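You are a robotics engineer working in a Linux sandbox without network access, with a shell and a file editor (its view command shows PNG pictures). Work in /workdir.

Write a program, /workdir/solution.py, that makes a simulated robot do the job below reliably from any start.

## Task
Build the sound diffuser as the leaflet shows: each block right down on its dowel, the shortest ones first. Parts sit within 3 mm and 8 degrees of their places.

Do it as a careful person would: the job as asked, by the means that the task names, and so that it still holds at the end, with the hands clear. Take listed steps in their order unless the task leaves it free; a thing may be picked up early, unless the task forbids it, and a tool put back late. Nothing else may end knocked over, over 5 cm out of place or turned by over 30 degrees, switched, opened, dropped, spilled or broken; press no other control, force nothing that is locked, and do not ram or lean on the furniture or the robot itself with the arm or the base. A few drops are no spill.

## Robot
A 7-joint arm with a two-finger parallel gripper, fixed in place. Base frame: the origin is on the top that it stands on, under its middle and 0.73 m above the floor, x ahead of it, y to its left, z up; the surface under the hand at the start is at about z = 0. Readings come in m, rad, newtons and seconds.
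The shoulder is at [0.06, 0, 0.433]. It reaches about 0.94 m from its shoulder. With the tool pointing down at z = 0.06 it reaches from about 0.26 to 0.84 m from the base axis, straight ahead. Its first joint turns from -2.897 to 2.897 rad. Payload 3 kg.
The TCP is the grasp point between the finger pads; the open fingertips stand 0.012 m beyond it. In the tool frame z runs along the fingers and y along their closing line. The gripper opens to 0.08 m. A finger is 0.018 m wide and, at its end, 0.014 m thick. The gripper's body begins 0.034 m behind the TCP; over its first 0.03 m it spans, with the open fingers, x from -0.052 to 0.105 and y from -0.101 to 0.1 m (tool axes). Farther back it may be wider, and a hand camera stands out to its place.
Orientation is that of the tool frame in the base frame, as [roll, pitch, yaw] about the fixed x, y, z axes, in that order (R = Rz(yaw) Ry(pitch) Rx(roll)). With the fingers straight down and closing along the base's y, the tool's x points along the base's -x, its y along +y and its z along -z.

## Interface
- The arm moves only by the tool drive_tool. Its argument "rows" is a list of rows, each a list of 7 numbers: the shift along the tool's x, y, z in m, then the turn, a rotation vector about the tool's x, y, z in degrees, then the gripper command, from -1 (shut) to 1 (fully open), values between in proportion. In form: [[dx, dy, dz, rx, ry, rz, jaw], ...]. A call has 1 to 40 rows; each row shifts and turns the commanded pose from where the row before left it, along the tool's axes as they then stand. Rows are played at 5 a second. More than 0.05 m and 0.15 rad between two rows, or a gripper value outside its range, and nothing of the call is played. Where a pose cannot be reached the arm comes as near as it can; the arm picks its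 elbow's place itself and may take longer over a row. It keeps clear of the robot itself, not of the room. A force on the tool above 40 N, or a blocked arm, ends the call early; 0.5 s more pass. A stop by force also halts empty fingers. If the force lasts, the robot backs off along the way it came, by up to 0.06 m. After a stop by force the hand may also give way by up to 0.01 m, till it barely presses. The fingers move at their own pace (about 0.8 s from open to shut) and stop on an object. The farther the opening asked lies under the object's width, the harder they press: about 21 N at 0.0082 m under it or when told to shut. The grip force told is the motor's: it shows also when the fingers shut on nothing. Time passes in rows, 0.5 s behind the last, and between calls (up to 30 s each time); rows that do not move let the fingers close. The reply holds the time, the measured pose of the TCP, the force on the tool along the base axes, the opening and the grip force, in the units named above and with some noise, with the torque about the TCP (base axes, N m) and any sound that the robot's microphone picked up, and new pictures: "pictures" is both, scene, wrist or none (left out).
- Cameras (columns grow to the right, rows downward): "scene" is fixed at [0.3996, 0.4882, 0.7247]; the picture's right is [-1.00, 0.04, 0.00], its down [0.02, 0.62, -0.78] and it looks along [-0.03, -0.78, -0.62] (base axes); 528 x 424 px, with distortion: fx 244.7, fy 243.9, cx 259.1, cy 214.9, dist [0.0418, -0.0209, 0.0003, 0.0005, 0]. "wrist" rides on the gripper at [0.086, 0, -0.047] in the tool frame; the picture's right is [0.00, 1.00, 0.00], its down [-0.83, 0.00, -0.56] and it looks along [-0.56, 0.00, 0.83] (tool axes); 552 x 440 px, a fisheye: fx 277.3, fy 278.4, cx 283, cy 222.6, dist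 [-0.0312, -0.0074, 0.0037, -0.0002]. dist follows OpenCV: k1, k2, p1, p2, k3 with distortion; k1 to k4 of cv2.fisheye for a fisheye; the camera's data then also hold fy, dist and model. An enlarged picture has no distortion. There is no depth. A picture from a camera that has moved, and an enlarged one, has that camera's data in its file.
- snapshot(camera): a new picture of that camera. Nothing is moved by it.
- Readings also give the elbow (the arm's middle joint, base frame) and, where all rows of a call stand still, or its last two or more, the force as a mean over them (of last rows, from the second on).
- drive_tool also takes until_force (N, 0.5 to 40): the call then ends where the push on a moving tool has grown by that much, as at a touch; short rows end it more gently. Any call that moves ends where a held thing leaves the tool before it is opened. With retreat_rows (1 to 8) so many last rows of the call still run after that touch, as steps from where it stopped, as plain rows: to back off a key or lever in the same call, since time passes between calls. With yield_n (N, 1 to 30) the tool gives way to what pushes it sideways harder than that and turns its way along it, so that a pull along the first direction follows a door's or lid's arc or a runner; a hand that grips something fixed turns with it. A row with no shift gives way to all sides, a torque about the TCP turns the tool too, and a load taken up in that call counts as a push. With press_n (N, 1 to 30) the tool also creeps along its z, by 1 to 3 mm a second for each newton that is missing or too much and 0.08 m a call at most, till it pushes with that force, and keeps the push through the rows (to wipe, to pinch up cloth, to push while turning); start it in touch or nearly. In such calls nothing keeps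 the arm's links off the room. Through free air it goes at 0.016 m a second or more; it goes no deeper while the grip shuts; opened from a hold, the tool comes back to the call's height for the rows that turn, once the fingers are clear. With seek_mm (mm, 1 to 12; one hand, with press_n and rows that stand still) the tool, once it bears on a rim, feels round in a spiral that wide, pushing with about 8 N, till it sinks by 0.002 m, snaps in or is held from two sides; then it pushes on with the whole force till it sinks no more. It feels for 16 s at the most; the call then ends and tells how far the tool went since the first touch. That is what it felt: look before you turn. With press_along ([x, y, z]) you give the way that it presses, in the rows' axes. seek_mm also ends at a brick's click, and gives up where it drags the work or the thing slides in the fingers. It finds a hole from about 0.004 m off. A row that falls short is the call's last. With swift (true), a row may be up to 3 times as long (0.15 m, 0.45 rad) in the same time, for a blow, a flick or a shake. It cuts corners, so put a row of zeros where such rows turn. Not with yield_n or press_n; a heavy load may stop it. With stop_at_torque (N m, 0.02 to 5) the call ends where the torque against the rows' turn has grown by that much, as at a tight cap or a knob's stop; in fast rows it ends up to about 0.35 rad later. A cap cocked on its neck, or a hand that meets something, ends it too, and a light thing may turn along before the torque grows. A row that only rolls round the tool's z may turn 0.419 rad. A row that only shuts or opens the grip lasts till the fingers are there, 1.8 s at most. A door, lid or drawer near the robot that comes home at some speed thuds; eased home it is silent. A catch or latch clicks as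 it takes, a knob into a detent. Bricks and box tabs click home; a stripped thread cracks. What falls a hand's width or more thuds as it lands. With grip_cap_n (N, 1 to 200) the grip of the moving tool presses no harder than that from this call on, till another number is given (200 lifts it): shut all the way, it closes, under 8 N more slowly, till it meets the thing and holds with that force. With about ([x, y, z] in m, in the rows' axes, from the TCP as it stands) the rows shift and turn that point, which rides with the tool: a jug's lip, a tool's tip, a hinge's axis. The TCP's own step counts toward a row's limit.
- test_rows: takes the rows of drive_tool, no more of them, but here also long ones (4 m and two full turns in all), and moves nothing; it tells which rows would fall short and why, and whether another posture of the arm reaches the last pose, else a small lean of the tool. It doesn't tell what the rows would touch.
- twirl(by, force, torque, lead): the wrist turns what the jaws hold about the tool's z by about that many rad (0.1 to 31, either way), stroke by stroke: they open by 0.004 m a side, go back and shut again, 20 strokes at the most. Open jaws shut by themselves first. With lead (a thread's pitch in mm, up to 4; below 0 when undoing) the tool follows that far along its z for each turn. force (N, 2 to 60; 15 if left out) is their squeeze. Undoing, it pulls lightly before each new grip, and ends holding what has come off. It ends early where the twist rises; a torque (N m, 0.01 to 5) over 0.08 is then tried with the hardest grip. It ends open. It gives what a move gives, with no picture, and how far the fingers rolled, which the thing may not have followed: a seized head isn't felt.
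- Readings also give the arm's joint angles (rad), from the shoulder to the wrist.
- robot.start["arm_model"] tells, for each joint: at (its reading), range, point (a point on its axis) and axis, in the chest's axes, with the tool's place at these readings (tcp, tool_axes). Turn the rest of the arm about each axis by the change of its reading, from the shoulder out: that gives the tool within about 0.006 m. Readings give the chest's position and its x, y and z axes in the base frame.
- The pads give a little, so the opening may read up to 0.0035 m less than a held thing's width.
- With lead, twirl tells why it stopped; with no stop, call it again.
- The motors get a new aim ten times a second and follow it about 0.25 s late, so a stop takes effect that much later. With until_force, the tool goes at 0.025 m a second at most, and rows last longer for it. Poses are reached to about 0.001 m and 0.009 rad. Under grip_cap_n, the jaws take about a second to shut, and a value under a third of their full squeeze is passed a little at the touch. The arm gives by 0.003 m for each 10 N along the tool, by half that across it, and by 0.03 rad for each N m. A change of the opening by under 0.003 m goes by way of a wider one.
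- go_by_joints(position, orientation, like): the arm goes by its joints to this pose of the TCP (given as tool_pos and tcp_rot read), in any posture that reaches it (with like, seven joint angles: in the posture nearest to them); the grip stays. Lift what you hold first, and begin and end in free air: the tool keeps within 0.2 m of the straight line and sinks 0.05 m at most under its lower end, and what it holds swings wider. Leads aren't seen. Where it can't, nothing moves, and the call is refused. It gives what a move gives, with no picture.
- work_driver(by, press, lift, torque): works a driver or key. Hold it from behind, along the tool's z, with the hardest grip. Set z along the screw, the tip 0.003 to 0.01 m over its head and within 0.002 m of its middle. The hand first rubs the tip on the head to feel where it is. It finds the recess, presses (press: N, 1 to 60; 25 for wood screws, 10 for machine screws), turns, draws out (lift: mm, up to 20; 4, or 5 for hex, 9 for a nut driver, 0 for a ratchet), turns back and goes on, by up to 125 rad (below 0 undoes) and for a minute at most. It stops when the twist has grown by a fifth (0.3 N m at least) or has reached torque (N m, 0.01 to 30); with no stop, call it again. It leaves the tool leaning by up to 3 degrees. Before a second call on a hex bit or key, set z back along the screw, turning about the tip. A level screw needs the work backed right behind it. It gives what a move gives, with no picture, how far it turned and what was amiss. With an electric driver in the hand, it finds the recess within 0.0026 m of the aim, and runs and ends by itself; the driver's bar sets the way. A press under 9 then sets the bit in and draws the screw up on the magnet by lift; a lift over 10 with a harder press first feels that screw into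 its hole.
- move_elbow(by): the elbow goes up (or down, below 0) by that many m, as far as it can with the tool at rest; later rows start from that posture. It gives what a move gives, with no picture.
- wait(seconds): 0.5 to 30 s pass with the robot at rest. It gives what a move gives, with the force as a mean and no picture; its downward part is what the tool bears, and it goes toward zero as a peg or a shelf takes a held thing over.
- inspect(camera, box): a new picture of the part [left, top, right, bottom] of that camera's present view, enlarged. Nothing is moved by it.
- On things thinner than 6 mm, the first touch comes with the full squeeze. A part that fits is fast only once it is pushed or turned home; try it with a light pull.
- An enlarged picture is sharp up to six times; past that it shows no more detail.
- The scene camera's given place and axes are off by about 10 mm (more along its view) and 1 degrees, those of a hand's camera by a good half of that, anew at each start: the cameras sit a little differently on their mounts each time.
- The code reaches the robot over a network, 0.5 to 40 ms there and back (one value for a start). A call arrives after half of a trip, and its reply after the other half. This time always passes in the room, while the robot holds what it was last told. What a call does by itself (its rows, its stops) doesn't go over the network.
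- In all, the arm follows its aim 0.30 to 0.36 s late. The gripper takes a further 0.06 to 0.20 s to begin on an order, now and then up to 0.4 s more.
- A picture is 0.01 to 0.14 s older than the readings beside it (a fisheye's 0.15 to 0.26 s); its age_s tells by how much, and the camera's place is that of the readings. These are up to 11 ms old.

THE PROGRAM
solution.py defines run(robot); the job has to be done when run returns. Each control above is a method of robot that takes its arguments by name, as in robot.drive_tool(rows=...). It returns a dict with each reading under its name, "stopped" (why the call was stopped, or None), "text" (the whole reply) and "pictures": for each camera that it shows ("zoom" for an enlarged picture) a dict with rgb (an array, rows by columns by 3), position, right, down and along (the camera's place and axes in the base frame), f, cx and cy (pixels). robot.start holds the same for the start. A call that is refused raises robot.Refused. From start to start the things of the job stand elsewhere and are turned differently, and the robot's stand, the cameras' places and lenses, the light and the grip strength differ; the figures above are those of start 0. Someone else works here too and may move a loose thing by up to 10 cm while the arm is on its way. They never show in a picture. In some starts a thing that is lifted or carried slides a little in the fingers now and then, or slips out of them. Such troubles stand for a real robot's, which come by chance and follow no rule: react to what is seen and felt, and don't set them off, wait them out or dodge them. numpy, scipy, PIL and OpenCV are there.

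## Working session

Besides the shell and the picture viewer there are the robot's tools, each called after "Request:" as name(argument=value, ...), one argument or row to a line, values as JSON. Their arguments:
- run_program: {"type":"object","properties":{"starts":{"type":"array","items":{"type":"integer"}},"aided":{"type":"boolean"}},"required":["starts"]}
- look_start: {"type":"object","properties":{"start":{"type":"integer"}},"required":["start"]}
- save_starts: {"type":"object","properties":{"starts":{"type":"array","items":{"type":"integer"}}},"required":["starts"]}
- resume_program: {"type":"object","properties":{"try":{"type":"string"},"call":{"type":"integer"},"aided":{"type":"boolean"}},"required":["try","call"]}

Start 0 reads:
t: 0.0
tool_pos: [0.1538, -0.3846, 0.3579]
tcp_rot: [-3.141, 0.0, -3.141]
force: [0.1, -0.7, 0.0]
ft_torque: [0.02, 0.0, 0.02]
gripper_width: 0.08
finger_force: 0.0
joint angles: [-1.325, -0.361, -0.007, 2.656, -0.003, 0.846, -1.328]
elbow: [0.0511, 0.0334, 0.757]
chest position: [-0.0001, -0.0, 0.4331]
chest axes: [[1.0, 0.0, 0.0], [0.0, 1.0, 0.0], [0.0, 0.0, 1.0]]
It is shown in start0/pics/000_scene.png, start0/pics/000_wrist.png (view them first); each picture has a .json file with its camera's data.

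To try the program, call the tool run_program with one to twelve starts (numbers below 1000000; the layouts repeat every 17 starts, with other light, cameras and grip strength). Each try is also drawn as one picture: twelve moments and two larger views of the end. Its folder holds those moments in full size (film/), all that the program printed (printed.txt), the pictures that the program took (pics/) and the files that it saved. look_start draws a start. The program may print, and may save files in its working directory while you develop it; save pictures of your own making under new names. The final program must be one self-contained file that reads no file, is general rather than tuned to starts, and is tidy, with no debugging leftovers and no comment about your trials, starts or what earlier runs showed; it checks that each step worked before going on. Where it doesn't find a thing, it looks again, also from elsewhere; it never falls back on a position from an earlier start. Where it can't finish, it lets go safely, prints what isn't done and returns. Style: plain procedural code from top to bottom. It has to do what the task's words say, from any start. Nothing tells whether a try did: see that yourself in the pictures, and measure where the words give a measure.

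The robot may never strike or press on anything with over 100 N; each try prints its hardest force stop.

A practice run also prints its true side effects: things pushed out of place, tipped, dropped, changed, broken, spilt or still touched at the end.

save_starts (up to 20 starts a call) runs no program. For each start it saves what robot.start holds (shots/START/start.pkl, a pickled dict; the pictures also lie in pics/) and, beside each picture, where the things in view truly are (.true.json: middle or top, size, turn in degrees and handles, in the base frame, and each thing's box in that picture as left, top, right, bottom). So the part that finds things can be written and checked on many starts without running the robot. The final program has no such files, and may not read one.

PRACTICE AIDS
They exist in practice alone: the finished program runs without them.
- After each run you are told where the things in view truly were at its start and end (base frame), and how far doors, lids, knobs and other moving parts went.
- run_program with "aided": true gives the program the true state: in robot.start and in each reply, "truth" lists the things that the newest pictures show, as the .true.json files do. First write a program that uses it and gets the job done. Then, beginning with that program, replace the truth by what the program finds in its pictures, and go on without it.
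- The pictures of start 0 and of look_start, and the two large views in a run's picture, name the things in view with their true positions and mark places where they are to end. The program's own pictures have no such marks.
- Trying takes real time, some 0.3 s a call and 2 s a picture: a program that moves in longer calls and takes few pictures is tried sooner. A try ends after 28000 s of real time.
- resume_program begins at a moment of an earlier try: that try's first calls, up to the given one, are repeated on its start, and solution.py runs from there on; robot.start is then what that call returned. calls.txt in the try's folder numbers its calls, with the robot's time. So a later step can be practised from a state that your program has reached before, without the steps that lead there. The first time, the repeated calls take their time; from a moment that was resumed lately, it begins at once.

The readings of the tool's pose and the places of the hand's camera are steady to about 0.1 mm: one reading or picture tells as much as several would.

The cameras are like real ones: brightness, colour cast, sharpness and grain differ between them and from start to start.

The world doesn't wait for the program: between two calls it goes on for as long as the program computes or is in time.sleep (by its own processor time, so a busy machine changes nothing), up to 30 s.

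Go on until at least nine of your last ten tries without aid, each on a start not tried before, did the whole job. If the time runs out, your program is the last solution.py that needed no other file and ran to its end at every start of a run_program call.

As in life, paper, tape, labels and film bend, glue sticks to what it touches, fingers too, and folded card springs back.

```bash
cd /workdir; ls -laR . | head -50; cat start0/pics/*.json; nproc; free -g; python3 -c "import cv2, scipy, numpy; print(cv2.__version__, scipy.__version__, numpy.__version__)"; python3 --version
```

```text
.:
total 16
drwxr-xr-x  4 agent agent 4096 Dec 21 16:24 .
drwxr-xr-x 22 root  root  4096 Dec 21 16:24 ..
drwxr-xr-x  2 agent agent 4096 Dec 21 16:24 pics
drwxr-xr-x  3 agent agent 4096 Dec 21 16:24 start0

./pics:
total 8
drwxr-xr-x 2 agent agent 4096 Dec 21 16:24 .
drwxr-xr-x 4 agent agent 4096 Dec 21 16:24 ..

./start0:
total 12
drwxr-xr-x 3 agent agent 4096 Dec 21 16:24 .
drwxr-xr-x 4 agent agent 4096 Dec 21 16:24 ..
drwxr-xr-x 2 agent agent 4096 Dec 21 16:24 pics

./start0/pics:
total 636
drwxr-xr-x 2 agent agent   4096 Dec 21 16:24 .
drwxr-xr-x 3 agent agent   4096 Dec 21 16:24 ..
-rw-r--r-- 1 agent agent    276 Jan  1  1970 000_scene.json
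-rw-r--r-- 1 agent agent 317404 Jan  1  1970 000_scene.png
-rw-r--r-- 1 agent agent    272 Jan  1  1970 000_wrist.json
-rw-r--r-- 1 agent agent 313117 Jan  1  1970 000_wrist.png
{"position": [0.3996, 0.4882, 0.7247], "right": [-0.9993, 0.0378, 0.0], "down": [0.0235, 0.6213, -0.7832], "along": [-0.0296, -0.7826, -0.6218], "f": 244.7, "cx": 259.1, "cy": 214.9, "fy": 243.9, "dist": [0.0418, -0.0209, 0.0003, 0.0005, 0], "model": "radial", "age_s": 0.087}{"position": [0.0676, -0.3842, 0.4064], "right": [-0.0007, 1.0, 0.0003], "down": [0.827, 0.0004, 0.5623], "along": [0.5623, 0.0007, -0.827], "f": 277.3, "cx": 283.0, "cy": 222.6, "fy": 278.4, "dist": [-0.0312, -0.0074, 0.0037, -0.0002], "model": "fisheye", "age_s": 0.241}2
               total        used        free      shared  buff/cache   available
Mem:               3           0           3           0           0           3
Swap:              0           0           0
4.12.0 1.16.1 2.3.5
Python 3.13.15
```

View /workdir/start0/pics/000_scene.png

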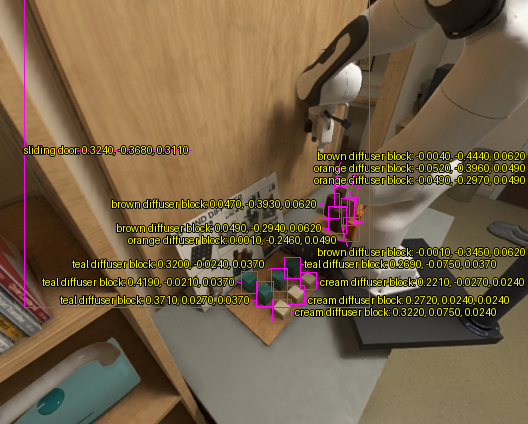

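View /workdir/start0/pics/000_wrist.png

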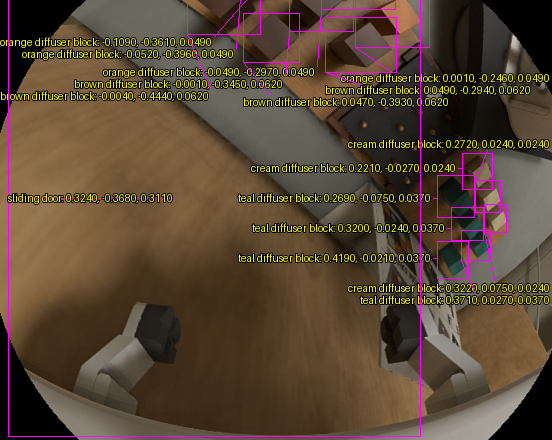

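Request:
save_starts(
  starts=[0,1,2,3,4,5,6,7,8,9,10,11,12,13,14,15,16],
)

```text
shots/0: start.pkl, pics/000_scene.true.json, pics/000_wrist.true.json
shots/1: start.pkl, pics/000_scene.true.json, pics/000_wrist.true.json
shots/2: start.pkl, pics/000_scene.true.json, pics/000_wrist.true.json
shots/3: start.pkl, pics/000_scene.true.json, pics/000_wrist.true.json
shots/4: start.pkl, pics/000_scene.true.json, pics/000_wrist.true.json
shots/5: start.pkl, pics/000_scene.true.json, pics/000_wrist.true.json
shots/6: start.pkl, pics/000_scene.true.json, pics/000_wrist.true.json
shots/7: start.pkl, pics/000_scene.true.json, pics/000_wrist.true.json
shots/8: start.pkl, pics/000_scene.true.json, pics/000_wrist.true.json
shots/9: start.pkl, pics/000_scene.true.json, pics/000_wrist.true.json
shots/10: start.pkl, pics/000_scene.true.json, pics/000_wrist.true.json
shots/11: start.pkl, pics/000_scene.true.json, pics/000_wrist.true.json
shots/12: start.pkl, pics/000_scene.true.json, pics/000_wrist.true.json
shots/13: start.pkl, pics/000_scene.true.json, pics/000_wrist.true.json
shots/14: start.pkl, pics/000_scene.true.json, pics/000_wrist.true.json
shots/15: start.pkl, pics/000_scene.true.json, pics/000_wrist.true.json
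shots/16: start.pkl, pics/000_scene.true.json, pics/000_wrist.true.json
```

```bash
cd /workdir; ls shots/0 shots/0/pics; cat shots/0/pics/000_scene.true.json; echo; python3 -c "
import pickle
s=pickle.load(open('shots/0/start.pkl','rb'))
for k,v in s.items():
    if k=='pictures':
        for c,p in v.items(): print(c,{a:(b if a!='rgb' else b.shape) for a,b in p.items()})
    else: print(k,v)
"
```

```text
shots/0:
pics
start.pkl

shots/0/pics:
000_scene.json
000_scene.png
000_scene.true.json
000_wrist.json
000_wrist.png
000_wrist.true.json
{"time_s": 0.0, "things": [{"name": "cream diffuser block", "centre": [0.322, 0.075, 0.024], "size": [0.038, 0.038, 0.03], "yaw": -132.0, "tilt": 0, "foot_top_z": [0.009, 0.039], "box": [272, 299, 291, 321]}, {"name": "cream diffuser block", "centre": [0.272, 0.024, 0.024], "size": [0.038, 0.038, 0.03], "yaw": -136.0, "tilt": 0, "foot_top_z": [0.009, 0.039], "box": [287, 285, 304, 304]}, {"name": "cream diffuser block", "centre": [0.221, -0.027, 0.024], "size": [0.038, 0.038, 0.03], "yaw": -138.0, "tilt": 0, "foot_top_z": [0.009, 0.039], "box": [300, 272, 316, 289]}, {"name": "teal diffuser block", "centre": [0.371, 0.027, 0.037], "size": [0.038, 0.038, 0.055], "yaw": -139.0, "tilt": 0, "foot_top_z": [0.009, 0.064], "box": [256, 281, 273, 306]}, {"name": "teal diffuser block", "centre": [0.32, -0.024, 0.037], "size": [0.038, 0.038, 0.055], "yaw": -130.0, "tilt": 0, "foot_top_z": [0.009, 0.064], "box": [271, 268, 287, 291]}, {"name": "teal diffuser block", "centre": [0.269, -0.075, 0.037], "size": [0.038, 0.038, 0.055], "yaw": -133.0, "tilt": 0, "foot_top_z": [0.009, 0.064], "box": [284, 257, 300, 278]}, {"name": "teal diffuser block", "centre": [0.419, -0.021, 0.037], "size": [0.038, 0.038, 0.055], "yaw": -137.0, "tilt": 0, "foot_top_z":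 [0.009, 0.064], "box": [241, 271, 257, 293]}, {"name": "orange diffuser block", "centre": [-0.109, -0.361, 0.049], "size": [0.038, 0.038, 0.08], "yaw": -139.0, "tilt": 0, "foot_top_z": [0.009, 0.089]}, {"name": "orange diffuser block", "centre": [-0.049, -0.297, 0.049], "size": [0.038, 0.038, 0.08], "yaw": -132.0, "tilt": 0, "foot_top_z": [0.009, 0.089], "box": [354, 209, 363, 222]}, {"name": "orange diffuser block", "centre": [0.001, -0.246, 0.049], "size": [0.038, 0.038, 0.08], "yaw": -140.0, "tilt": 0, "foot_top_z": [0.009, 0.089], "box": [343, 217, 359, 241]}, {"name": "orange diffuser block", "centre": [-0.052, -0.396, 0.049], "size": [0.038, 0.038, 0.08], "yaw": -137.0, "tilt": 0, "foot_top_z": [0.009, 0.089], "box": [349, 197, 359, 217]}, {"name": "brown diffuser block", "centre": [-0.001, -0.345, 0.062], "size": [0.038, 0.038, 0.105], "yaw": -134.0, "tilt": 0, "foot_top_z": [0.009, 0.114], "box": [341, 198, 354, 225]}, {"name": "brown diffuser block", "centre": [0.049, -0.294, 0.062], "size": [0.038, 0.038, 0.105], "yaw": -137.0, "tilt": 0, "foot_top_z": [0.009, 0.114], "box": [328, 206, 346, 233]}, {"name": "brown diffuser block", "centre": [-0.004, -0.444, 0.062], "size": [0.038, 0.038, 0.105], "yaw": -137.0, "tilt": 0, "foot_top_z": [0.009, 0.114], "box": [334, 186, 347, 207]}, {"name": "brown diffuser block", "centre": [0.047, -0.393, 0.062], "size": [0.038, 0.038, 0.105], "yaw": -137.0, "tilt": 0, "foot_top_z": [0.009, 0.114], "box": [323, 193, 339, 218]}, {"name": "sliding door", "centre": [0.324, -0.368, 0.311], "handles": [[-0.032, -0.647, 0.295]], "moves": "slides", "axis": [0.71, 0.71, 0.0], "now": 0.97, "shut_open": [0.0, 0.97], "box": [24, -6, 369, 307]}]}
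stopped None
text t: 0.0
tool_pos: [0.1538, -0.3846, 0.3579]
tcp_rot: [-3.141, 0.0, -3.141]
force: [0.1, -0.7, 0.0]
ft_torque: [0.02, 0.0, 0.02]
gripper_width: 0.08
finger_force: 0.0
joint angles: [-1.325, -0.361, -0.007, 2.656, -0.003, 0.846, -1.328]
elbow: [0.0511, 0.0334, 0.757]
chest position: [-0.0001, -0.0, 0.4331]
chest axes: [[1.0, 0.0, 0.0], [0.0, 1.0, 0.0], [0.0, 0.0, 1.0]]
t 0.0
tool_pos [0.1538, -0.3846, 0.3579]
tcp_rot [-3.141, 0.0, -3.141]
force [0.1, -0.7, 0.0]
ft_torque [0.02, 0.0, 0.02]
gripper_width 0.08
finger_force 0.0
joint angles [-1.325, -0.361, -0.007, 2.656, -0.003, 0.846, -1.328]
elbow [0.0511, 0.0334, 0.757]
chest position [-0.0001, -0.0, 0.4331]
chest axes [[1.0, 0.0, 0.0], [0.0, 1.0, 0.0], [0.0, 0.0, 1.0]]
scene {'position': array([0.3996, 0.4882, 0.7247]), 'right': array([-0.9993,  0.0378,  0.    ]), 'down': array([ 0.0235,  0.6213, -0.7832]), 'along': array([-0.0296, -0.7826, -0.6218]), 'f': 244.7, 'cx': 259.1, 'cy': 214.9, 'fy': 243.9, 'dist': array([ 0.0418, -0.0209,  0.0003,  0.0005,  0.    ]), 'model': 'radial', 'age_s': 0.087, 'rgb': (424, 528, 3)}
wrist {'position': array([ 0.0676, -0.3842,  0.4064]), 'right': array([-7.e-04,  1.e+00,  3.e-04]), 'down': array([8.270e-01, 4.000e-04, 5.623e-01]), 'along': array([ 5.623e-01,  7.000e-04, -8.270e-01]), 'f': 277.3, 'cx': 283.0, 'cy': 222.6, 'fy': 278.4, 'dist': array([-0.0312, -0.0074,  0.0037, -0.0002]), 'model': 'fisheye', 'age_s': 0.241, 'rgb': (440, 552, 3)}
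arm_model {'at': [-1.32453, -0.36041, -0.00698, 2.65622, -0.00332, 0.84596, -1.32889], 'range': [[-2.86234, 2.86234], [-1.72788, 1.72788], [-2.86234, 2.86234], [0.10472, 3.03687], [-2.86234, 2.86234], [-0.57596, 3.12414], [-3.64774, 2.07694]], 'point': [[0.06, 0.0, 0.0], [0.06, 0.0, 0.0], [0.0328, 0.1081, 0.2957], [0.0511, 0.0331, 0.3248], [0.1328, -0.2992, 0.132], [0.1328, -0.2992, 0.132], [0.1538, -0.3846, 0.025]], 'axis': [[0.0, 0.0, 1.0], [0.9698, 0.2437, 0.0], [-0.086, 0.3421, 0.9357], [0.9714, 0.2374, 0.0025], [0.1793, -0.7268, -0.6631], [0.9709, 0.2396, -0.0001], [-0.0001, 0.0, -1.0]], 'slides': [False, False, False, False, False, False, False], 'tcp': [0.1538, -0.3846, -0.075], 'tool_axes': [[-1.0, -0.0001, 0.0001], [-0.0001, 1.0, 0.0], [-0.0001, 0.0, -1.0]]}
```

```bash
cd /workdir; mkdir -p v; cat > mont.py <<'E'
import pickle,cv2,numpy as np
for name,rng in (('a',range(0,6)),('b',range(6,12)),('c',range(12,17))):
  for cam in ('scene','wrist'):
    ims=[]
    for i in rng:
        s=pickle.load(open(f'shots/{i}/start.pkl','rb'))
        im=np.ascontiguousarray(s['pictures'][cam]['rgb'][:,:,::-1]); print(i,cam,im.shape,s['tool_pos'],s['tcp_rot'],s['pictures'][cam]['position'])
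        im=cv2.resize(im,(552,440))
        cv2.putText(im,str(i),(5,25),0,0.8,(0,255,255),2); ims.append(im)
    while len(ims)<6: ims.append(ims[0]*0)
    cv2.imwrite(f'v/m_{cam}_{name}.png',np.vstack([np.hstack(ims[:3]),np.hstack(ims[3:])]))
E
python3 mont.py
```

```text
0 scene (424, 528, 3) [0.1538, -0.3846, 0.3579] [-3.141, 0.0, -3.141] [0.3996 0.4882 0.7247]
1 scene (424, 528, 3) [0.3838, -0.1428, 0.2919] [-3.141, 0.0, 3.141] [0.3933 0.4891 0.726 ]
2 scene (424, 528, 3) [0.1584, -0.2963, 0.3042] [3.142, 0.0, -3.141] [0.3992 0.4878 0.7258]
3 scene (424, 528, 3) [0.4655, 0.1362, 0.3095] [-3.141, 0.0, -3.141] [0.4028 0.4878 0.7262]
4 scene (424, 528, 3) [0.3767, -0.163, 0.3441] [3.141, 0.0, 3.141] [0.3929 0.4907 0.7246]
5 scene (424, 528, 3) [0.3873, -0.1363, 0.3242] [3.142, 0.0, -3.141] [0.3974 0.4882 0.7251]
0 wrist (440, 552, 3) [0.1538, -0.3846, 0.3579] [-3.141, 0.0, -3.141] [ 0.0676 -0.3842  0.4064]
1 wrist (440, 552, 3) [0.3838, -0.1428, 0.2919] [-3.141, 0.0, 3.141] [ 0.2981 -0.1421  0.3401]
2 wrist (440, 552, 3) [0.1584, -0.2963, 0.3042] [3.142, 0.0, -3.141] [ 0.0734 -0.2963  0.3526]
3 wrist (440, 552, 3) [0.4655, 0.1362, 0.3095] [-3.141, 0.0, -3.141] [0.3794 0.1361 0.3576]
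4 wrist (440, 552, 3) [0.3767, -0.163, 0.3441] [3.141, 0.0, 3.141] [ 0.2906 -0.1624  0.393 ]
5 wrist (440, 552, 3) [0.3873, -0.1363, 0.3242] [3.142, 0.0, -3.141] [ 0.3006 -0.1359  0.3728]
6 scene (424, 528, 3) [0.3665, -0.1849, 0.3442] [-3.141, 0.0, 3.141] [0.3994 0.49   0.7228]
7 scene (424, 528, 3) [0.4571, 0.1627, 0.268] [3.142, 0.0, -3.141] [0.3987 0.4888 0.5641]
8 scene (424, 528, 3) [0.4255, 0.0155, 0.3501] [-3.141, 0.0, -3.141] [0.3957 0.4895 0.7247]
9 scene (424, 528, 3) [0.165, -0.2927, 0.3122] [-3.141, 0.0, -3.141] [0.3933 0.4932 0.7224]
10 scene (424, 528, 3) [0.1336, -0.3881, 0.2505] [3.142, 0.0, -3.141] [0.399  0.4868 0.5669]
11 scene (424, 528, 3) [0.4811, -0.0623, 0.3315] [3.142, 0.0, -3.142] [0.3991 0.4904 0.7225]
6 wrist (440, 552, 3) [0.3665, -0.1849, 0.3442] [-3.141, 0.0, 3.141] [ 0.2804 -0.1843  0.3923]
7 wrist (440, 552, 3) [0.4571, 0.1627, 0.268] [3.142, 0.0, -3.141] [0.3707 0.1631 0.3162]
8 wrist (440, 552, 3) [0.4255, 0.0155, 0.3501] [-3.141, 0.0, -3.141] [0.339  0.0162 0.3985]
9 wrist (440, 552, 3) [0.165, -0.2927, 0.3122] [-3.141, 0.0, -3.141] [ 0.0786 -0.2924  0.3605]
10 wrist (440, 552, 3) [0.1336, -0.3881, 0.2505] [3.142, 0.0, -3.141] [ 0.0471 -0.3885  0.2989]
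11 wrist (440, 552, 3) [0.4811, -0.0623, 0.3315] [3.142, 0.0, -3.142] [ 0.3957 -0.0617  0.3797]
12 scene (424, 528, 3) [0.4511, -0.057, 0.3011] [-3.141, 0.0, 3.141] [0.4002 0.4896 0.7231]
13 scene (424, 528, 3) [0.4165, -0.0209, 0.3532] [3.142, 0.0, 3.141] [0.3915 0.4939 0.7233]
14 scene (424, 528, 3) [0.2379, -0.2373, 0.2945] [-3.141, 0.0, 3.142] [0.3987 0.4882 0.7248]
15 scene (424, 528, 3) [0.1962, -0.2728, 0.2838] [3.141, 0.0, 3.141] [0.3951 0.4887 0.7254]
16 scene (424, 528, 3) [0.3705, -0.1765, 0.3592] [-3.141, 0.0, 3.142] [0.3995 0.4907 0.7223]
12 wrist (440, 552, 3) [0.4511, -0.057, 0.3011] [-3.141, 0.0, 3.141] [ 0.3661 -0.0563  0.3496]
13 wrist (440, 552, 3) [0.4165, -0.0209, 0.3532] [3.142, 0.0, 3.141] [ 0.3307 -0.0216  0.4014]
14 wrist (440, 552, 3) [0.2379, -0.2373, 0.2945] [-3.141, 0.0, 3.142] [ 0.1522 -0.2377  0.3422]
15 wrist (440, 552, 3) [0.1962, -0.2728, 0.2838] [3.141, 0.0, 3.141] [ 0.1096 -0.2733  0.3327]
16 wrist (440, 552, 3) [0.3705, -0.1765, 0.3592] [-3.141, 0.0, 3.142] [ 0.2837 -0.1764  0.4081]
```

View /workdir/v/m_scene_a.png

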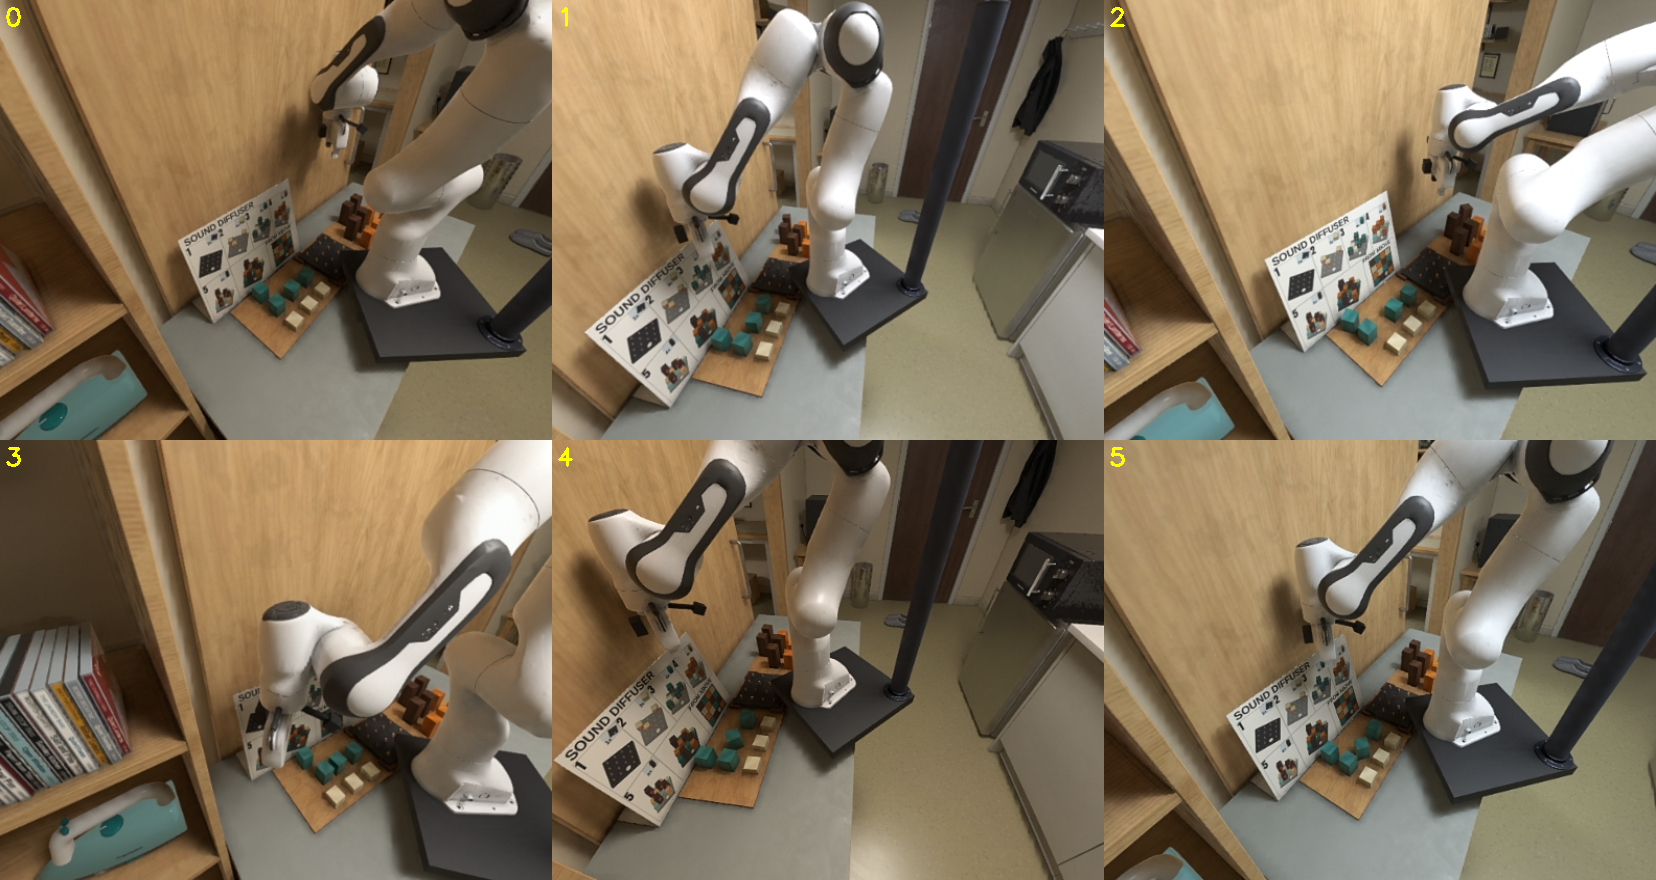

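View /workdir/v/m_wrist_a.png

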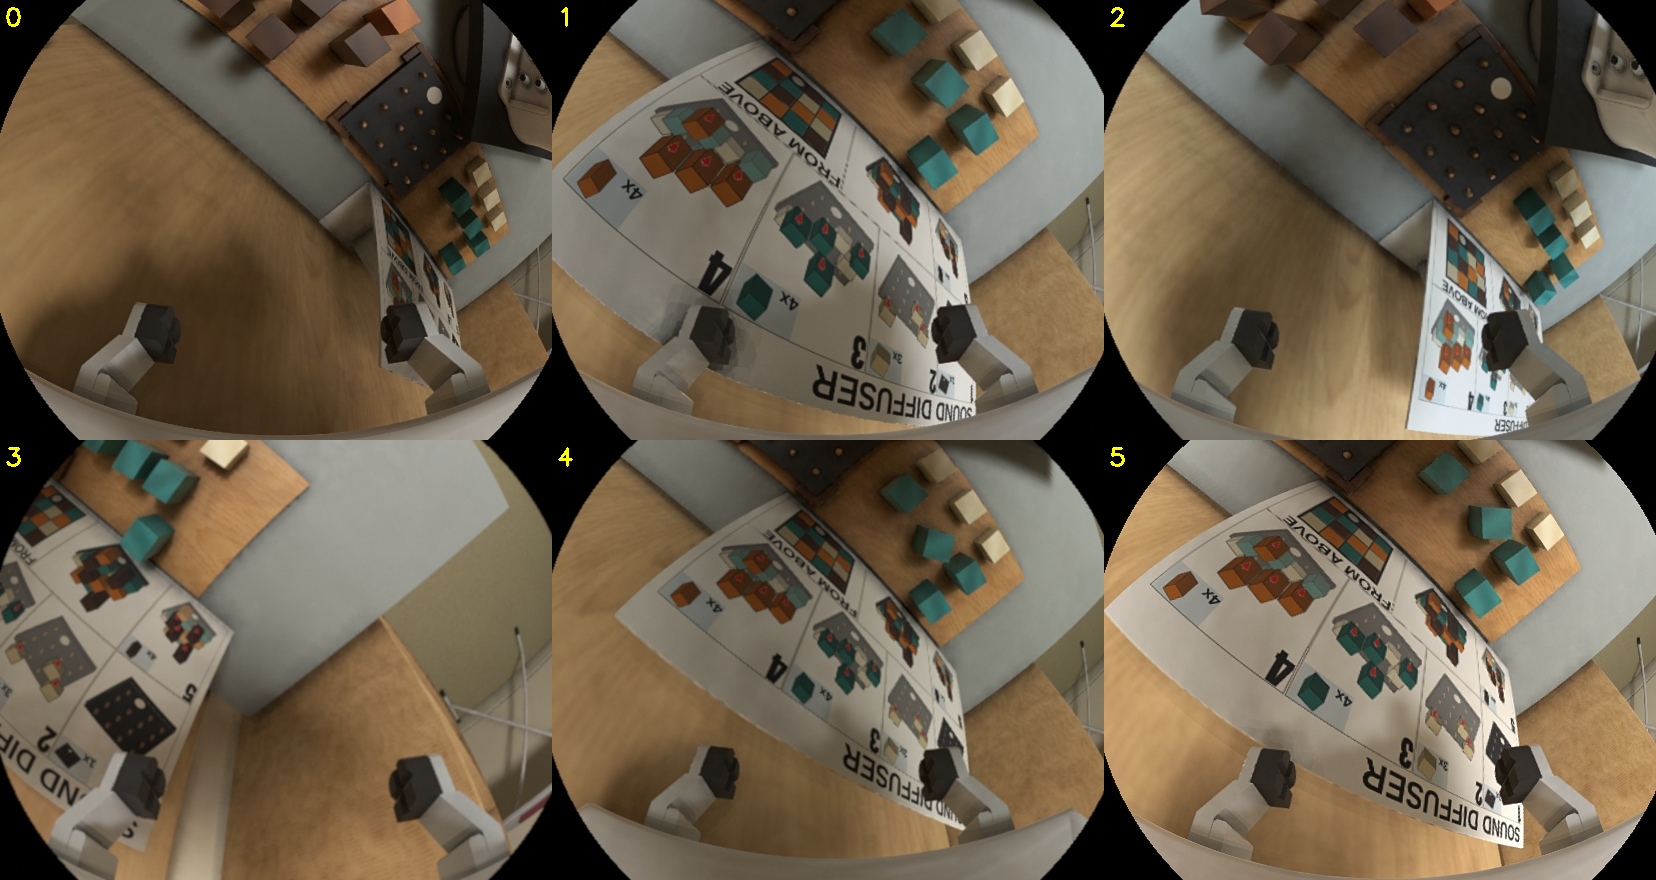

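View /workdir/v/m_scene_b.png

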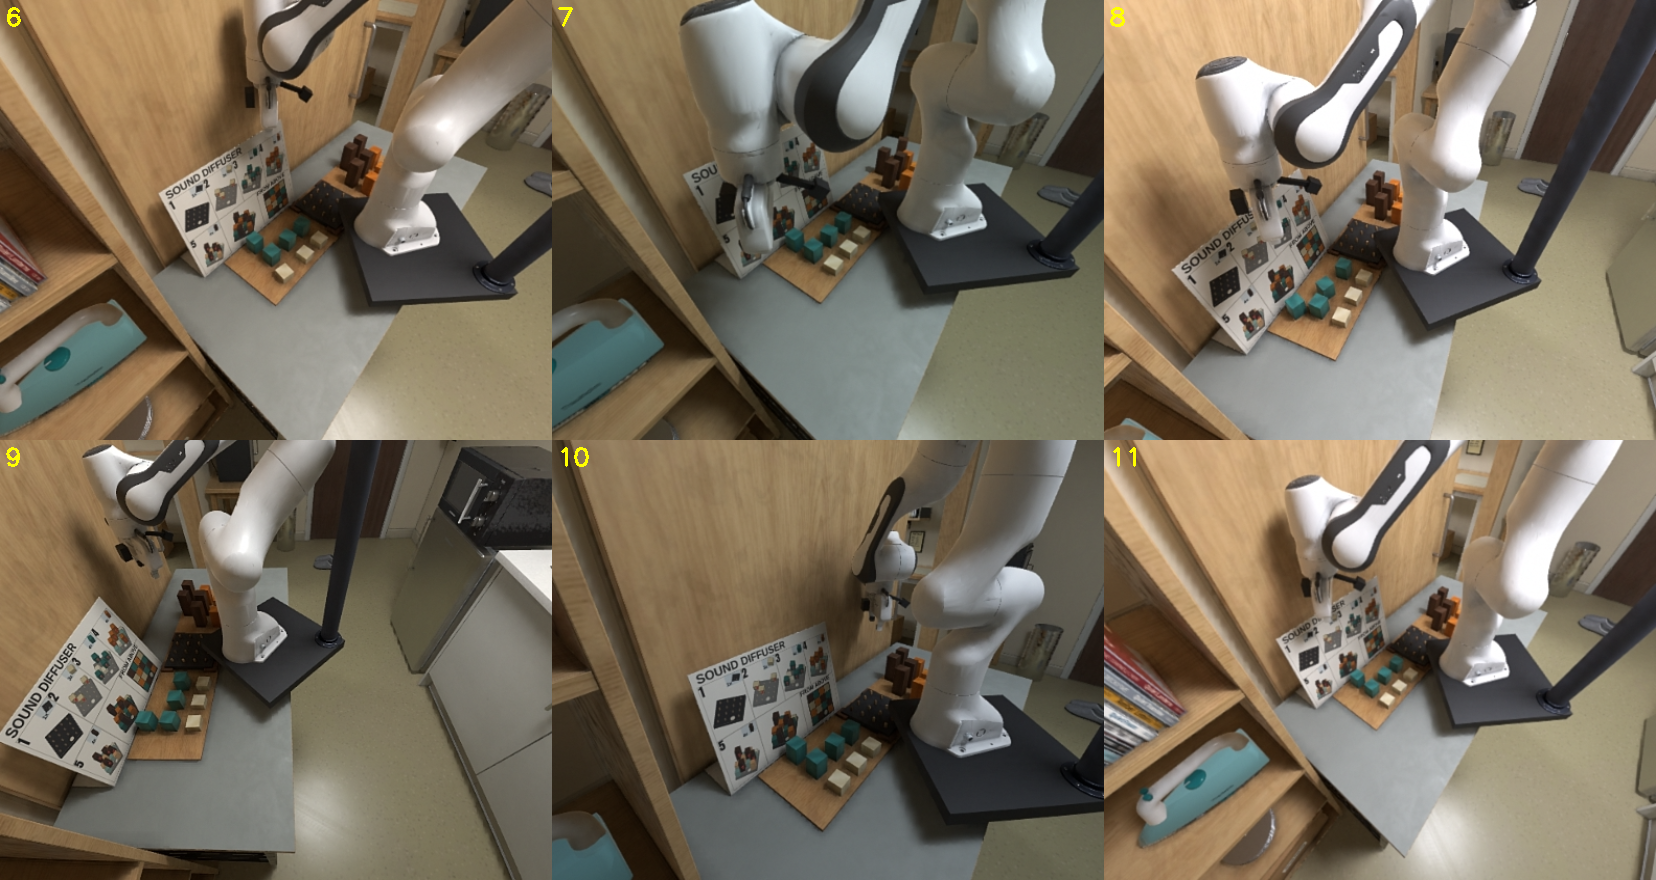

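View /workdir/v/m_scene_c.png

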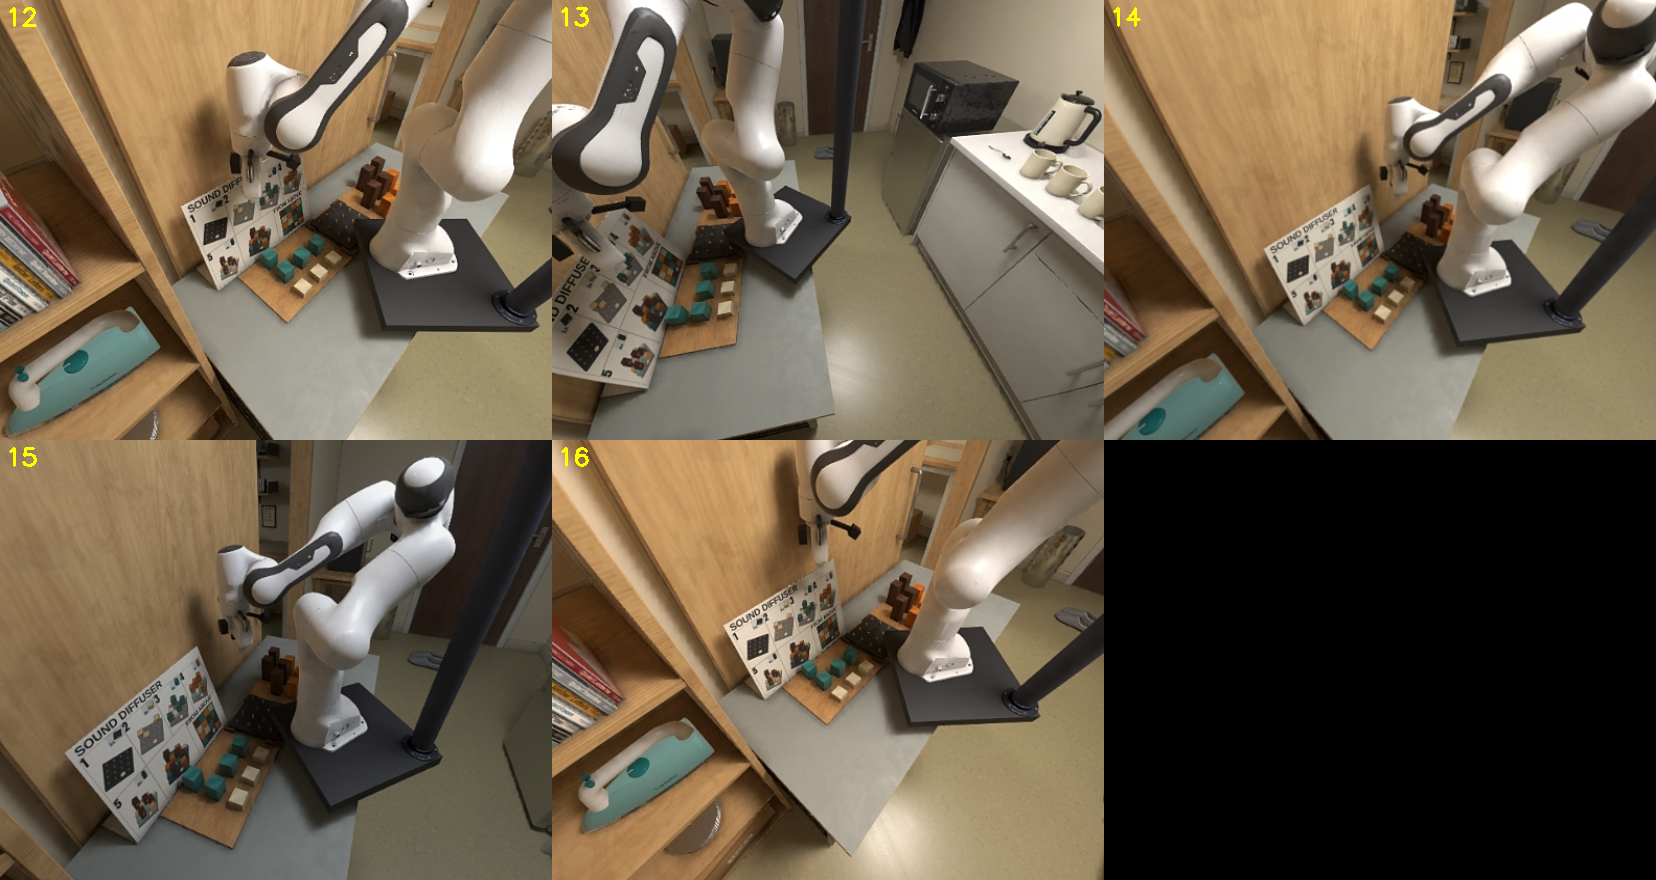

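```bash
cd /workdir; cat > lay.py <<'E'
import json,numpy as np,cv2
for i in range(17):
    T={}
    for c in ('scene','wrist'):
        for t in json.load(open(f'shots/{i}/pics/000_{c}.true.json'))['things']:
            T[(t['name'],tuple(t['centre']))]=t
    print(i,len(T),[ (t['name'],t['centre'],t.get('axis'),t.get('size'),t.get('yaw')) for t in T.values() if 'block' not in t['name']])
    print('   ',' '.join(f"{t['name'][0]}({t['centre'][0]:.3f},{t['centre'][1]:.3f},{t['foot_top_z'][0]:.3f},{t['yaw']:.0f})" for t in T.values() if 'block' in t['name']))
E
python3 lay.py
```

```text
0 16 [('sliding door', [0.324, -0.368, 0.311], [0.71, 0.71, 0.0], None, None)]
    c(0.322,0.075,0.009,-132) c(0.272,0.024,0.009,-136) c(0.221,-0.027,0.009,-138) t(0.371,0.027,0.009,-139) t(0.320,-0.024,0.009,-130) t(0.269,-0.075,0.009,-133) t(0.419,-0.021,0.009,-137) o(-0.109,-0.361,0.009,-139) o(-0.049,-0.297,0.009,-132) o(0.001,-0.246,0.009,-140) o(-0.052,-0.396,0.009,-137) b(-0.001,-0.345,0.009,-134) b(0.049,-0.294,0.009,-137) b(-0.004,-0.444,0.009,-137) b(0.047,-0.393,0.009,-137)
1 16 [('diffuser leaflet', [0.46, -0.118, 0.148], None, [0.42, 0.115, 0.296], -135.0), ('sliding door', [0.325, -0.368, 0.311], [0.71, 0.71, 0.0], None, None), ('diffuser back plate', [0.159, -0.185, 0.026], None, [0.168, 0.168, 0.033], -135.0)]
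    c(0.322,0.075,0.009,-132) c(0.272,0.024,0.009,-136) c(0.221,-0.027,0.009,-138) t(0.371,0.027,0.009,-139) t(0.320,-0.024,0.009,-130) t(0.269,-0.075,0.009,-133) t(0.419,-0.021,0.009,-137) o(0.001,-0.246,0.009,-140) o(-0.052,-0.396,0.009,-137) b(-0.001,-0.345,0.009,-134) b(0.050,-0.294,0.009,-137) b(0.000,-0.461,0.009,-28) b(0.047,-0.393,0.009,-137)
2 16 [('sliding door', [0.325, -0.368, 0.311], [0.71, 0.71, 0.0], None, None)]
    c(0.322,0.075,0.009,-132) c(0.272,0.024,0.009,-136) c(0.221,-0.027,0.009,-138) t(0.398,0.043,0.009,138) t(0.320,-0.024,0.009,-130) t(0.269,-0.075,0.009,-133) t(0.445,0.006,0.009,-112) o(-0.100,-0.348,0.009,-138) o(-0.049,-0.297,0.009,-132) o(0.001,-0.246,0.009,-140) o(-0.052,-0.396,0.009,-137) b(-0.001,-0.345,0.009,-134) b(0.050,-0.294,0.009,-137) b(-0.021,-0.451,0.009,-171) b(0.047,-0.393,0.009,-137)
3 16 [('diffuser leaflet', [0.46, -0.118, 0.148], None, [0.42, 0.115, 0.296], -135.0), ('iron heat dial', [0.781, 0.315, 0.169], [0.0, 0.0, -1.0], None, None)]
    c(0.322,0.075,0.009,-132) c(0.272,0.024,0.009,-136) c(0.221,-0.027,0.009,-138) t(0.356,0.016,0.009,138) t(0.320,-0.024,0.009,-130) t(0.269,-0.075,0.009,-133) t(0.419,-0.021,0.009,-137) o(-0.049,-0.297,0.009,-132) o(0.001,-0.246,0.009,-140) o(-0.052,-0.396,0.009,-137) b(-0.001,-0.345,0.009,-134) b(0.049,-0.294,0.009,-137) b(-0.004,-0.444,0.009,-137) b(0.047,-0.393,0.009,-137)
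4 16 [('sliding door', [0.325, -0.368, 0.311], [0.71, 0.71, 0.0], None, None), ('diffuser leaflet', [0.46, -0.118, 0.148], None, [0.42, 0.115, 0.296], -135.0)]
    c(0.322,0.075,0.009,-132) c(0.272,0.024,0.009,-136) c(0.221,-0.027,0.009,-138) t(0.371,0.027,0.009,-139) t(0.332,-0.028,0.009,-8) t(0.269,-0.075,0.009,-133) t(0.419,-0.021,0.009,-137) o(-0.049,-0.297,0.009,-132) o(0.001,-0.246,0.009,-140) o(-0.052,-0.396,0.009,-137) b(-0.001,-0.345,0.009,-134) b(0.050,-0.294,0.009,-137) b(-0.004,-0.444,0.009,-137) b(0.047,-0.393,0.009,-137)
5 16 [('diffuser leaflet', [0.46, -0.118, 0.148], None, [0.42, 0.115, 0.296], -135.0), ('sliding door', [0.325, -0.368, 0.311], [0.71, 0.71, 0.0], None, None)]
    c(0.322,0.075,0.009,-132) c(0.272,0.024,0.009,-136) c(0.221,-0.027,0.009,-138) t(0.371,0.027,0.009,-139) t(0.322,-0.014,0.009,6) t(0.269,-0.075,0.009,-133) t(0.419,-0.021,0.009,-137) o(-0.049,-0.297,0.009,-132) o(0.001,-0.246,0.009,-140) o(-0.052,-0.396,0.009,-137) b(-0.001,-0.345,0.009,-134) b(0.050,-0.294,0.009,-137) b(-0.004,-0.444,0.009,-137) b(0.047,-0.393,0.009,-137)
6 16 [('sliding door', [0.325, -0.368, 0.311], [0.71, 0.71, 0.0], None, None), ('diffuser leaflet', [0.46, -0.118, 0.148], None, [0.42, 0.115, 0.296], -135.0)]
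    c(0.339,0.084,0.009,-145) c(0.272,0.024,0.009,-136) c(0.221,-0.027,0.009,-138) t(0.371,0.027,0.009,-139) t(0.320,-0.024,0.009,-130) t(0.269,-0.075,0.009,-133) t(0.419,-0.021,0.009,-137) o(-0.049,-0.297,0.009,-132) o(0.001,-0.246,0.009,-140) o(-0.052,-0.396,0.009,-137) b(-0.001,-0.345,0.009,-134) b(0.050,-0.294,0.009,-137) b(-0.004,-0.444,0.009,-137) b(0.047,-0.393,0.009,-137)
7 16 [('diffuser leaflet', [0.46, -0.118, 0.148], None, [0.42, 0.115, 0.296], -135.0), ('iron heat dial', [0.781, 0.315, 0.169], [0.0, 0.0, -1.0], None, None)]
    c(0.322,0.075,0.009,-132) c(0.272,0.024,0.009,-136) c(0.221,-0.027,0.009,-138) t(0.371,0.027,0.009,-139) t(0.320,-0.024,0.009,-130) t(0.269,-0.075,0.009,-133) t(0.419,-0.021,0.009,-137) o(-0.049,-0.297,0.009,-132) o(0.001,-0.246,0.009,-140) o(-0.052,-0.396,0.009,-137) b(-0.001,-0.345,0.009,-134) b(0.050,-0.294,0.009,-137) b(-0.059,-0.472,0.009,-27) b(0.047,-0.393,0.009,-137)
8 16 [('diffuser leaflet', [0.46, -0.118, 0.148], None, [0.42, 0.115, 0.296], -135.0), ('sliding door', [0.325, -0.368, 0.311], [0.71, 0.71, 0.0], None, None)]
    c(0.322,0.075,0.009,-132) c(0.272,0.024,0.009,-136) c(0.221,-0.027,0.009,-138) t(0.371,0.027,0.009,-139) t(0.339,-0.024,0.009,21) t(0.269,-0.075,0.009,-133) t(0.429,0.003,0.009,113) o(-0.049,-0.297,0.009,-132) o(0.001,-0.246,0.009,-140) o(-0.052,-0.396,0.009,-137) b(-0.001,-0.345,0.009,-134) b(0.050,-0.294,0.009,-137) b(-0.004,-0.444,0.009,-137) b(0.047,-0.393,0.009,-137)
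9 16 [('sliding door', [0.325, -0.368, 0.311], [0.71, 0.71, 0.0], None, None)]
    c(0.322,0.075,0.009,-132) c(0.272,0.024,0.009,-136) c(0.221,-0.027,0.009,-138) t(0.371,0.027,0.009,-139) t(0.320,-0.024,0.009,-130) t(0.269,-0.075,0.009,-133) t(0.419,-0.021,0.009,-137) o(-0.100,-0.348,0.009,-138) o(-0.049,-0.297,0.009,-132) o(0.001,-0.246,0.009,-140) o(-0.052,-0.396,0.009,-137) b(-0.001,-0.345,0.009,-134) b(0.050,-0.294,0.009,-137) b(-0.004,-0.444,0.009,-137) b(0.047,-0.393,0.009,-137)
10 16 [('sliding door', [0.324, -0.368, 0.311], [0.71, 0.71, 0.0], None, None)]
    c(0.322,0.075,0.009,-132) c(0.272,0.024,0.009,-136) c(0.221,-0.027,0.009,-138) t(0.371,0.027,0.009,-139) t(0.320,-0.024,0.009,-130) t(0.269,-0.075,0.009,-133) t(0.419,-0.021,0.009,-137) o(-0.100,-0.348,0.009,-138) o(-0.049,-0.297,0.009,-132) o(0.001,-0.246,0.009,-140) o(-0.052,-0.396,0.009,-137) b(-0.001,-0.345,0.009,-134) b(0.049,-0.294,0.009,-137) b(-0.004,-0.444,0.009,-137) b(0.047,-0.393,0.009,-137)
11 16 [('diffuser leaflet', [0.46, -0.118, 0.148], None, [0.42, 0.115, 0.296], -135.0), ('sliding door', [0.325, -0.368, 0.311], [0.71, 0.71, 0.0], None, None)]
    c(0.322,0.075,0.009,-132) c(0.272,0.024,0.009,-136) c(0.221,-0.027,0.009,-138) t(0.371,0.027,0.009,-139) t(0.320,-0.024,0.009,-130) t(0.269,-0.075,0.009,-133) t(0.419,-0.021,0.009,-137) o(-0.049,-0.297,0.009,-132) o(0.001,-0.246,0.009,-140) o(-0.052,-0.396,0.009,-137) b(-0.001,-0.345,0.009,-134) b(0.050,-0.294,0.009,-137) b(-0.004,-0.444,0.009,-137) b(0.047,-0.393,0.009,-137)
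12 16 [('diffuser leaflet', [0.46, -0.118, 0.148], None, [0.42, 0.115, 0.296], -135.0), ('sliding door', [0.325, -0.368, 0.311], [0.71, 0.71, 0.0], None, None)]
    c(0.322,0.075,0.009,-132) c(0.272,0.024,0.009,-136) c(0.221,-0.027,0.009,-138) t(0.371,0.027,0.009,-139) t(0.320,-0.024,0.009,-130) t(0.269,-0.075,0.009,-133) t(0.419,-0.021,0.009,-137) o(-0.049,-0.297,0.009,-132) o(0.001,-0.246,0.009,-140) o(-0.052,-0.396,0.009,-137) b(-0.001,-0.345,0.009,-134) b(0.050,-0.294,0.009,-137) b(-0.004,-0.444,0.009,-137) b(0.047,-0.393,0.009,-137)
13 16 [('diffuser leaflet', [0.46, -0.118, 0.148], None, [0.42, 0.115, 0.296], -135.0), ('sliding door', [0.325, -0.368, 0.311], [0.71, 0.71, 0.0], None, None)]
    c(0.322,0.075,0.009,-132) c(0.272,0.024,0.009,-136) c(0.221,-0.027,0.009,-138) t(0.371,0.027,0.009,-139) t(0.320,-0.024,0.009,-130) t(0.269,-0.075,0.009,-133) t(0.419,-0.021,0.009,-137) o(-0.049,-0.297,0.009,-132) o(0.001,-0.246,0.009,-140) o(-0.052,-0.396,0.009,-137) b(-0.001,-0.345,0.009,-134) b(0.050,-0.294,0.009,-137) b(-0.004,-0.444,0.009,-137) b(0.047,-0.393,0.009,-137)
14 16 [('sliding door', [0.325, -0.368, 0.311], [0.71, 0.71, 0.0], None, None), ('diffuser back plate', [0.159, -0.185, 0.026], None, [0.168, 0.168, 0.033], -135.0)]
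    c(0.322,0.075,0.009,-132) c(0.272,0.024,0.009,-136) c(0.221,-0.027,0.009,-138) t(0.371,0.027,0.009,-139) t(0.320,-0.024,0.009,-130) t(0.269,-0.075,0.009,-133) t(0.419,-0.021,0.009,-137) o(-0.049,-0.297,0.009,-132) o(0.001,-0.246,0.009,-140) o(-0.052,-0.396,0.009,-137) b(-0.001,-0.345,0.009,-134) b(0.050,-0.294,0.009,-137) b(-0.004,-0.444,0.009,-137) b(0.047,-0.393,0.009,-137)
15 16 [('sliding door', [0.325, -0.368, 0.311], [0.71, 0.71, 0.0], None, None)]
    c(0.322,0.075,0.009,-132) c(0.272,0.024,0.009,-136) c(0.221,-0.027,0.009,-138) t(0.371,0.027,0.009,-139) t(0.320,-0.024,0.009,-130) t(0.269,-0.075,0.009,-133) t(0.419,-0.021,0.009,-137) o(-0.100,-0.348,0.009,-138) o(-0.049,-0.297,0.009,-132) o(0.001,-0.246,0.009,-140) o(-0.052,-0.396,0.009,-137) b(-0.001,-0.345,0.009,-134) b(0.050,-0.294,0.009,-137) b(-0.004,-0.444,0.009,-137) b(0.047,-0.393,0.009,-137)
16 16 [('sliding door', [0.324, -0.368, 0.311], [0.71, 0.71, 0.0], None, None), ('diffuser leaflet', [0.46, -0.118, 0.148], None, [0.42, 0.115, 0.296], -135.0)]
    c(0.322,0.075,0.009,-132) c(0.272,0.024,0.009,-136) c(0.221,-0.027,0.009,-138) t(0.371,0.027,0.009,-139) t(0.320,-0.024,0.009,-130) t(0.269,-0.075,0.009,-133) t(0.419,-0.021,0.009,-137) o(-0.049,-0.297,0.009,-132) o(0.001,-0.246,0.009,-140) o(-0.052,-0.396,0.009,-137) b(-0.001,-0.345,0.009,-134) b(0.049,-0.294,0.009,-137) b(-0.004,-0.444,0.009,-137) b(0.047,-0.393,0.009,-137)
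```

Request:
look_start(
  start=2,
)

```text
t: 0.0
tool_pos: [0.1584, -0.2963, 0.3042]
tcp_rot: [3.142, 0.0, -3.141]
force: [-0.6, 0.9, 0.3]
ft_torque: [0.05, 0.0, -0.01]
gripper_width: 0.08
finger_force: 0.0
joint angles: [-0.349, -0.894, -1.047, 2.892, -0.902, 1.033, -0.6]
elbow: [-0.1724, 0.0096, 0.6618]
chest position: [0.0001, -0.0, 0.4331]
chest axes: [[1.0, 0.0002, 0.0], [-0.0002, 1.0, 0.0], [0.0, 0.0, 1.0]]
pictures: runs/002_start2/pics/000_scene.png, runs/002_start2/pics/000_wrist.png
```

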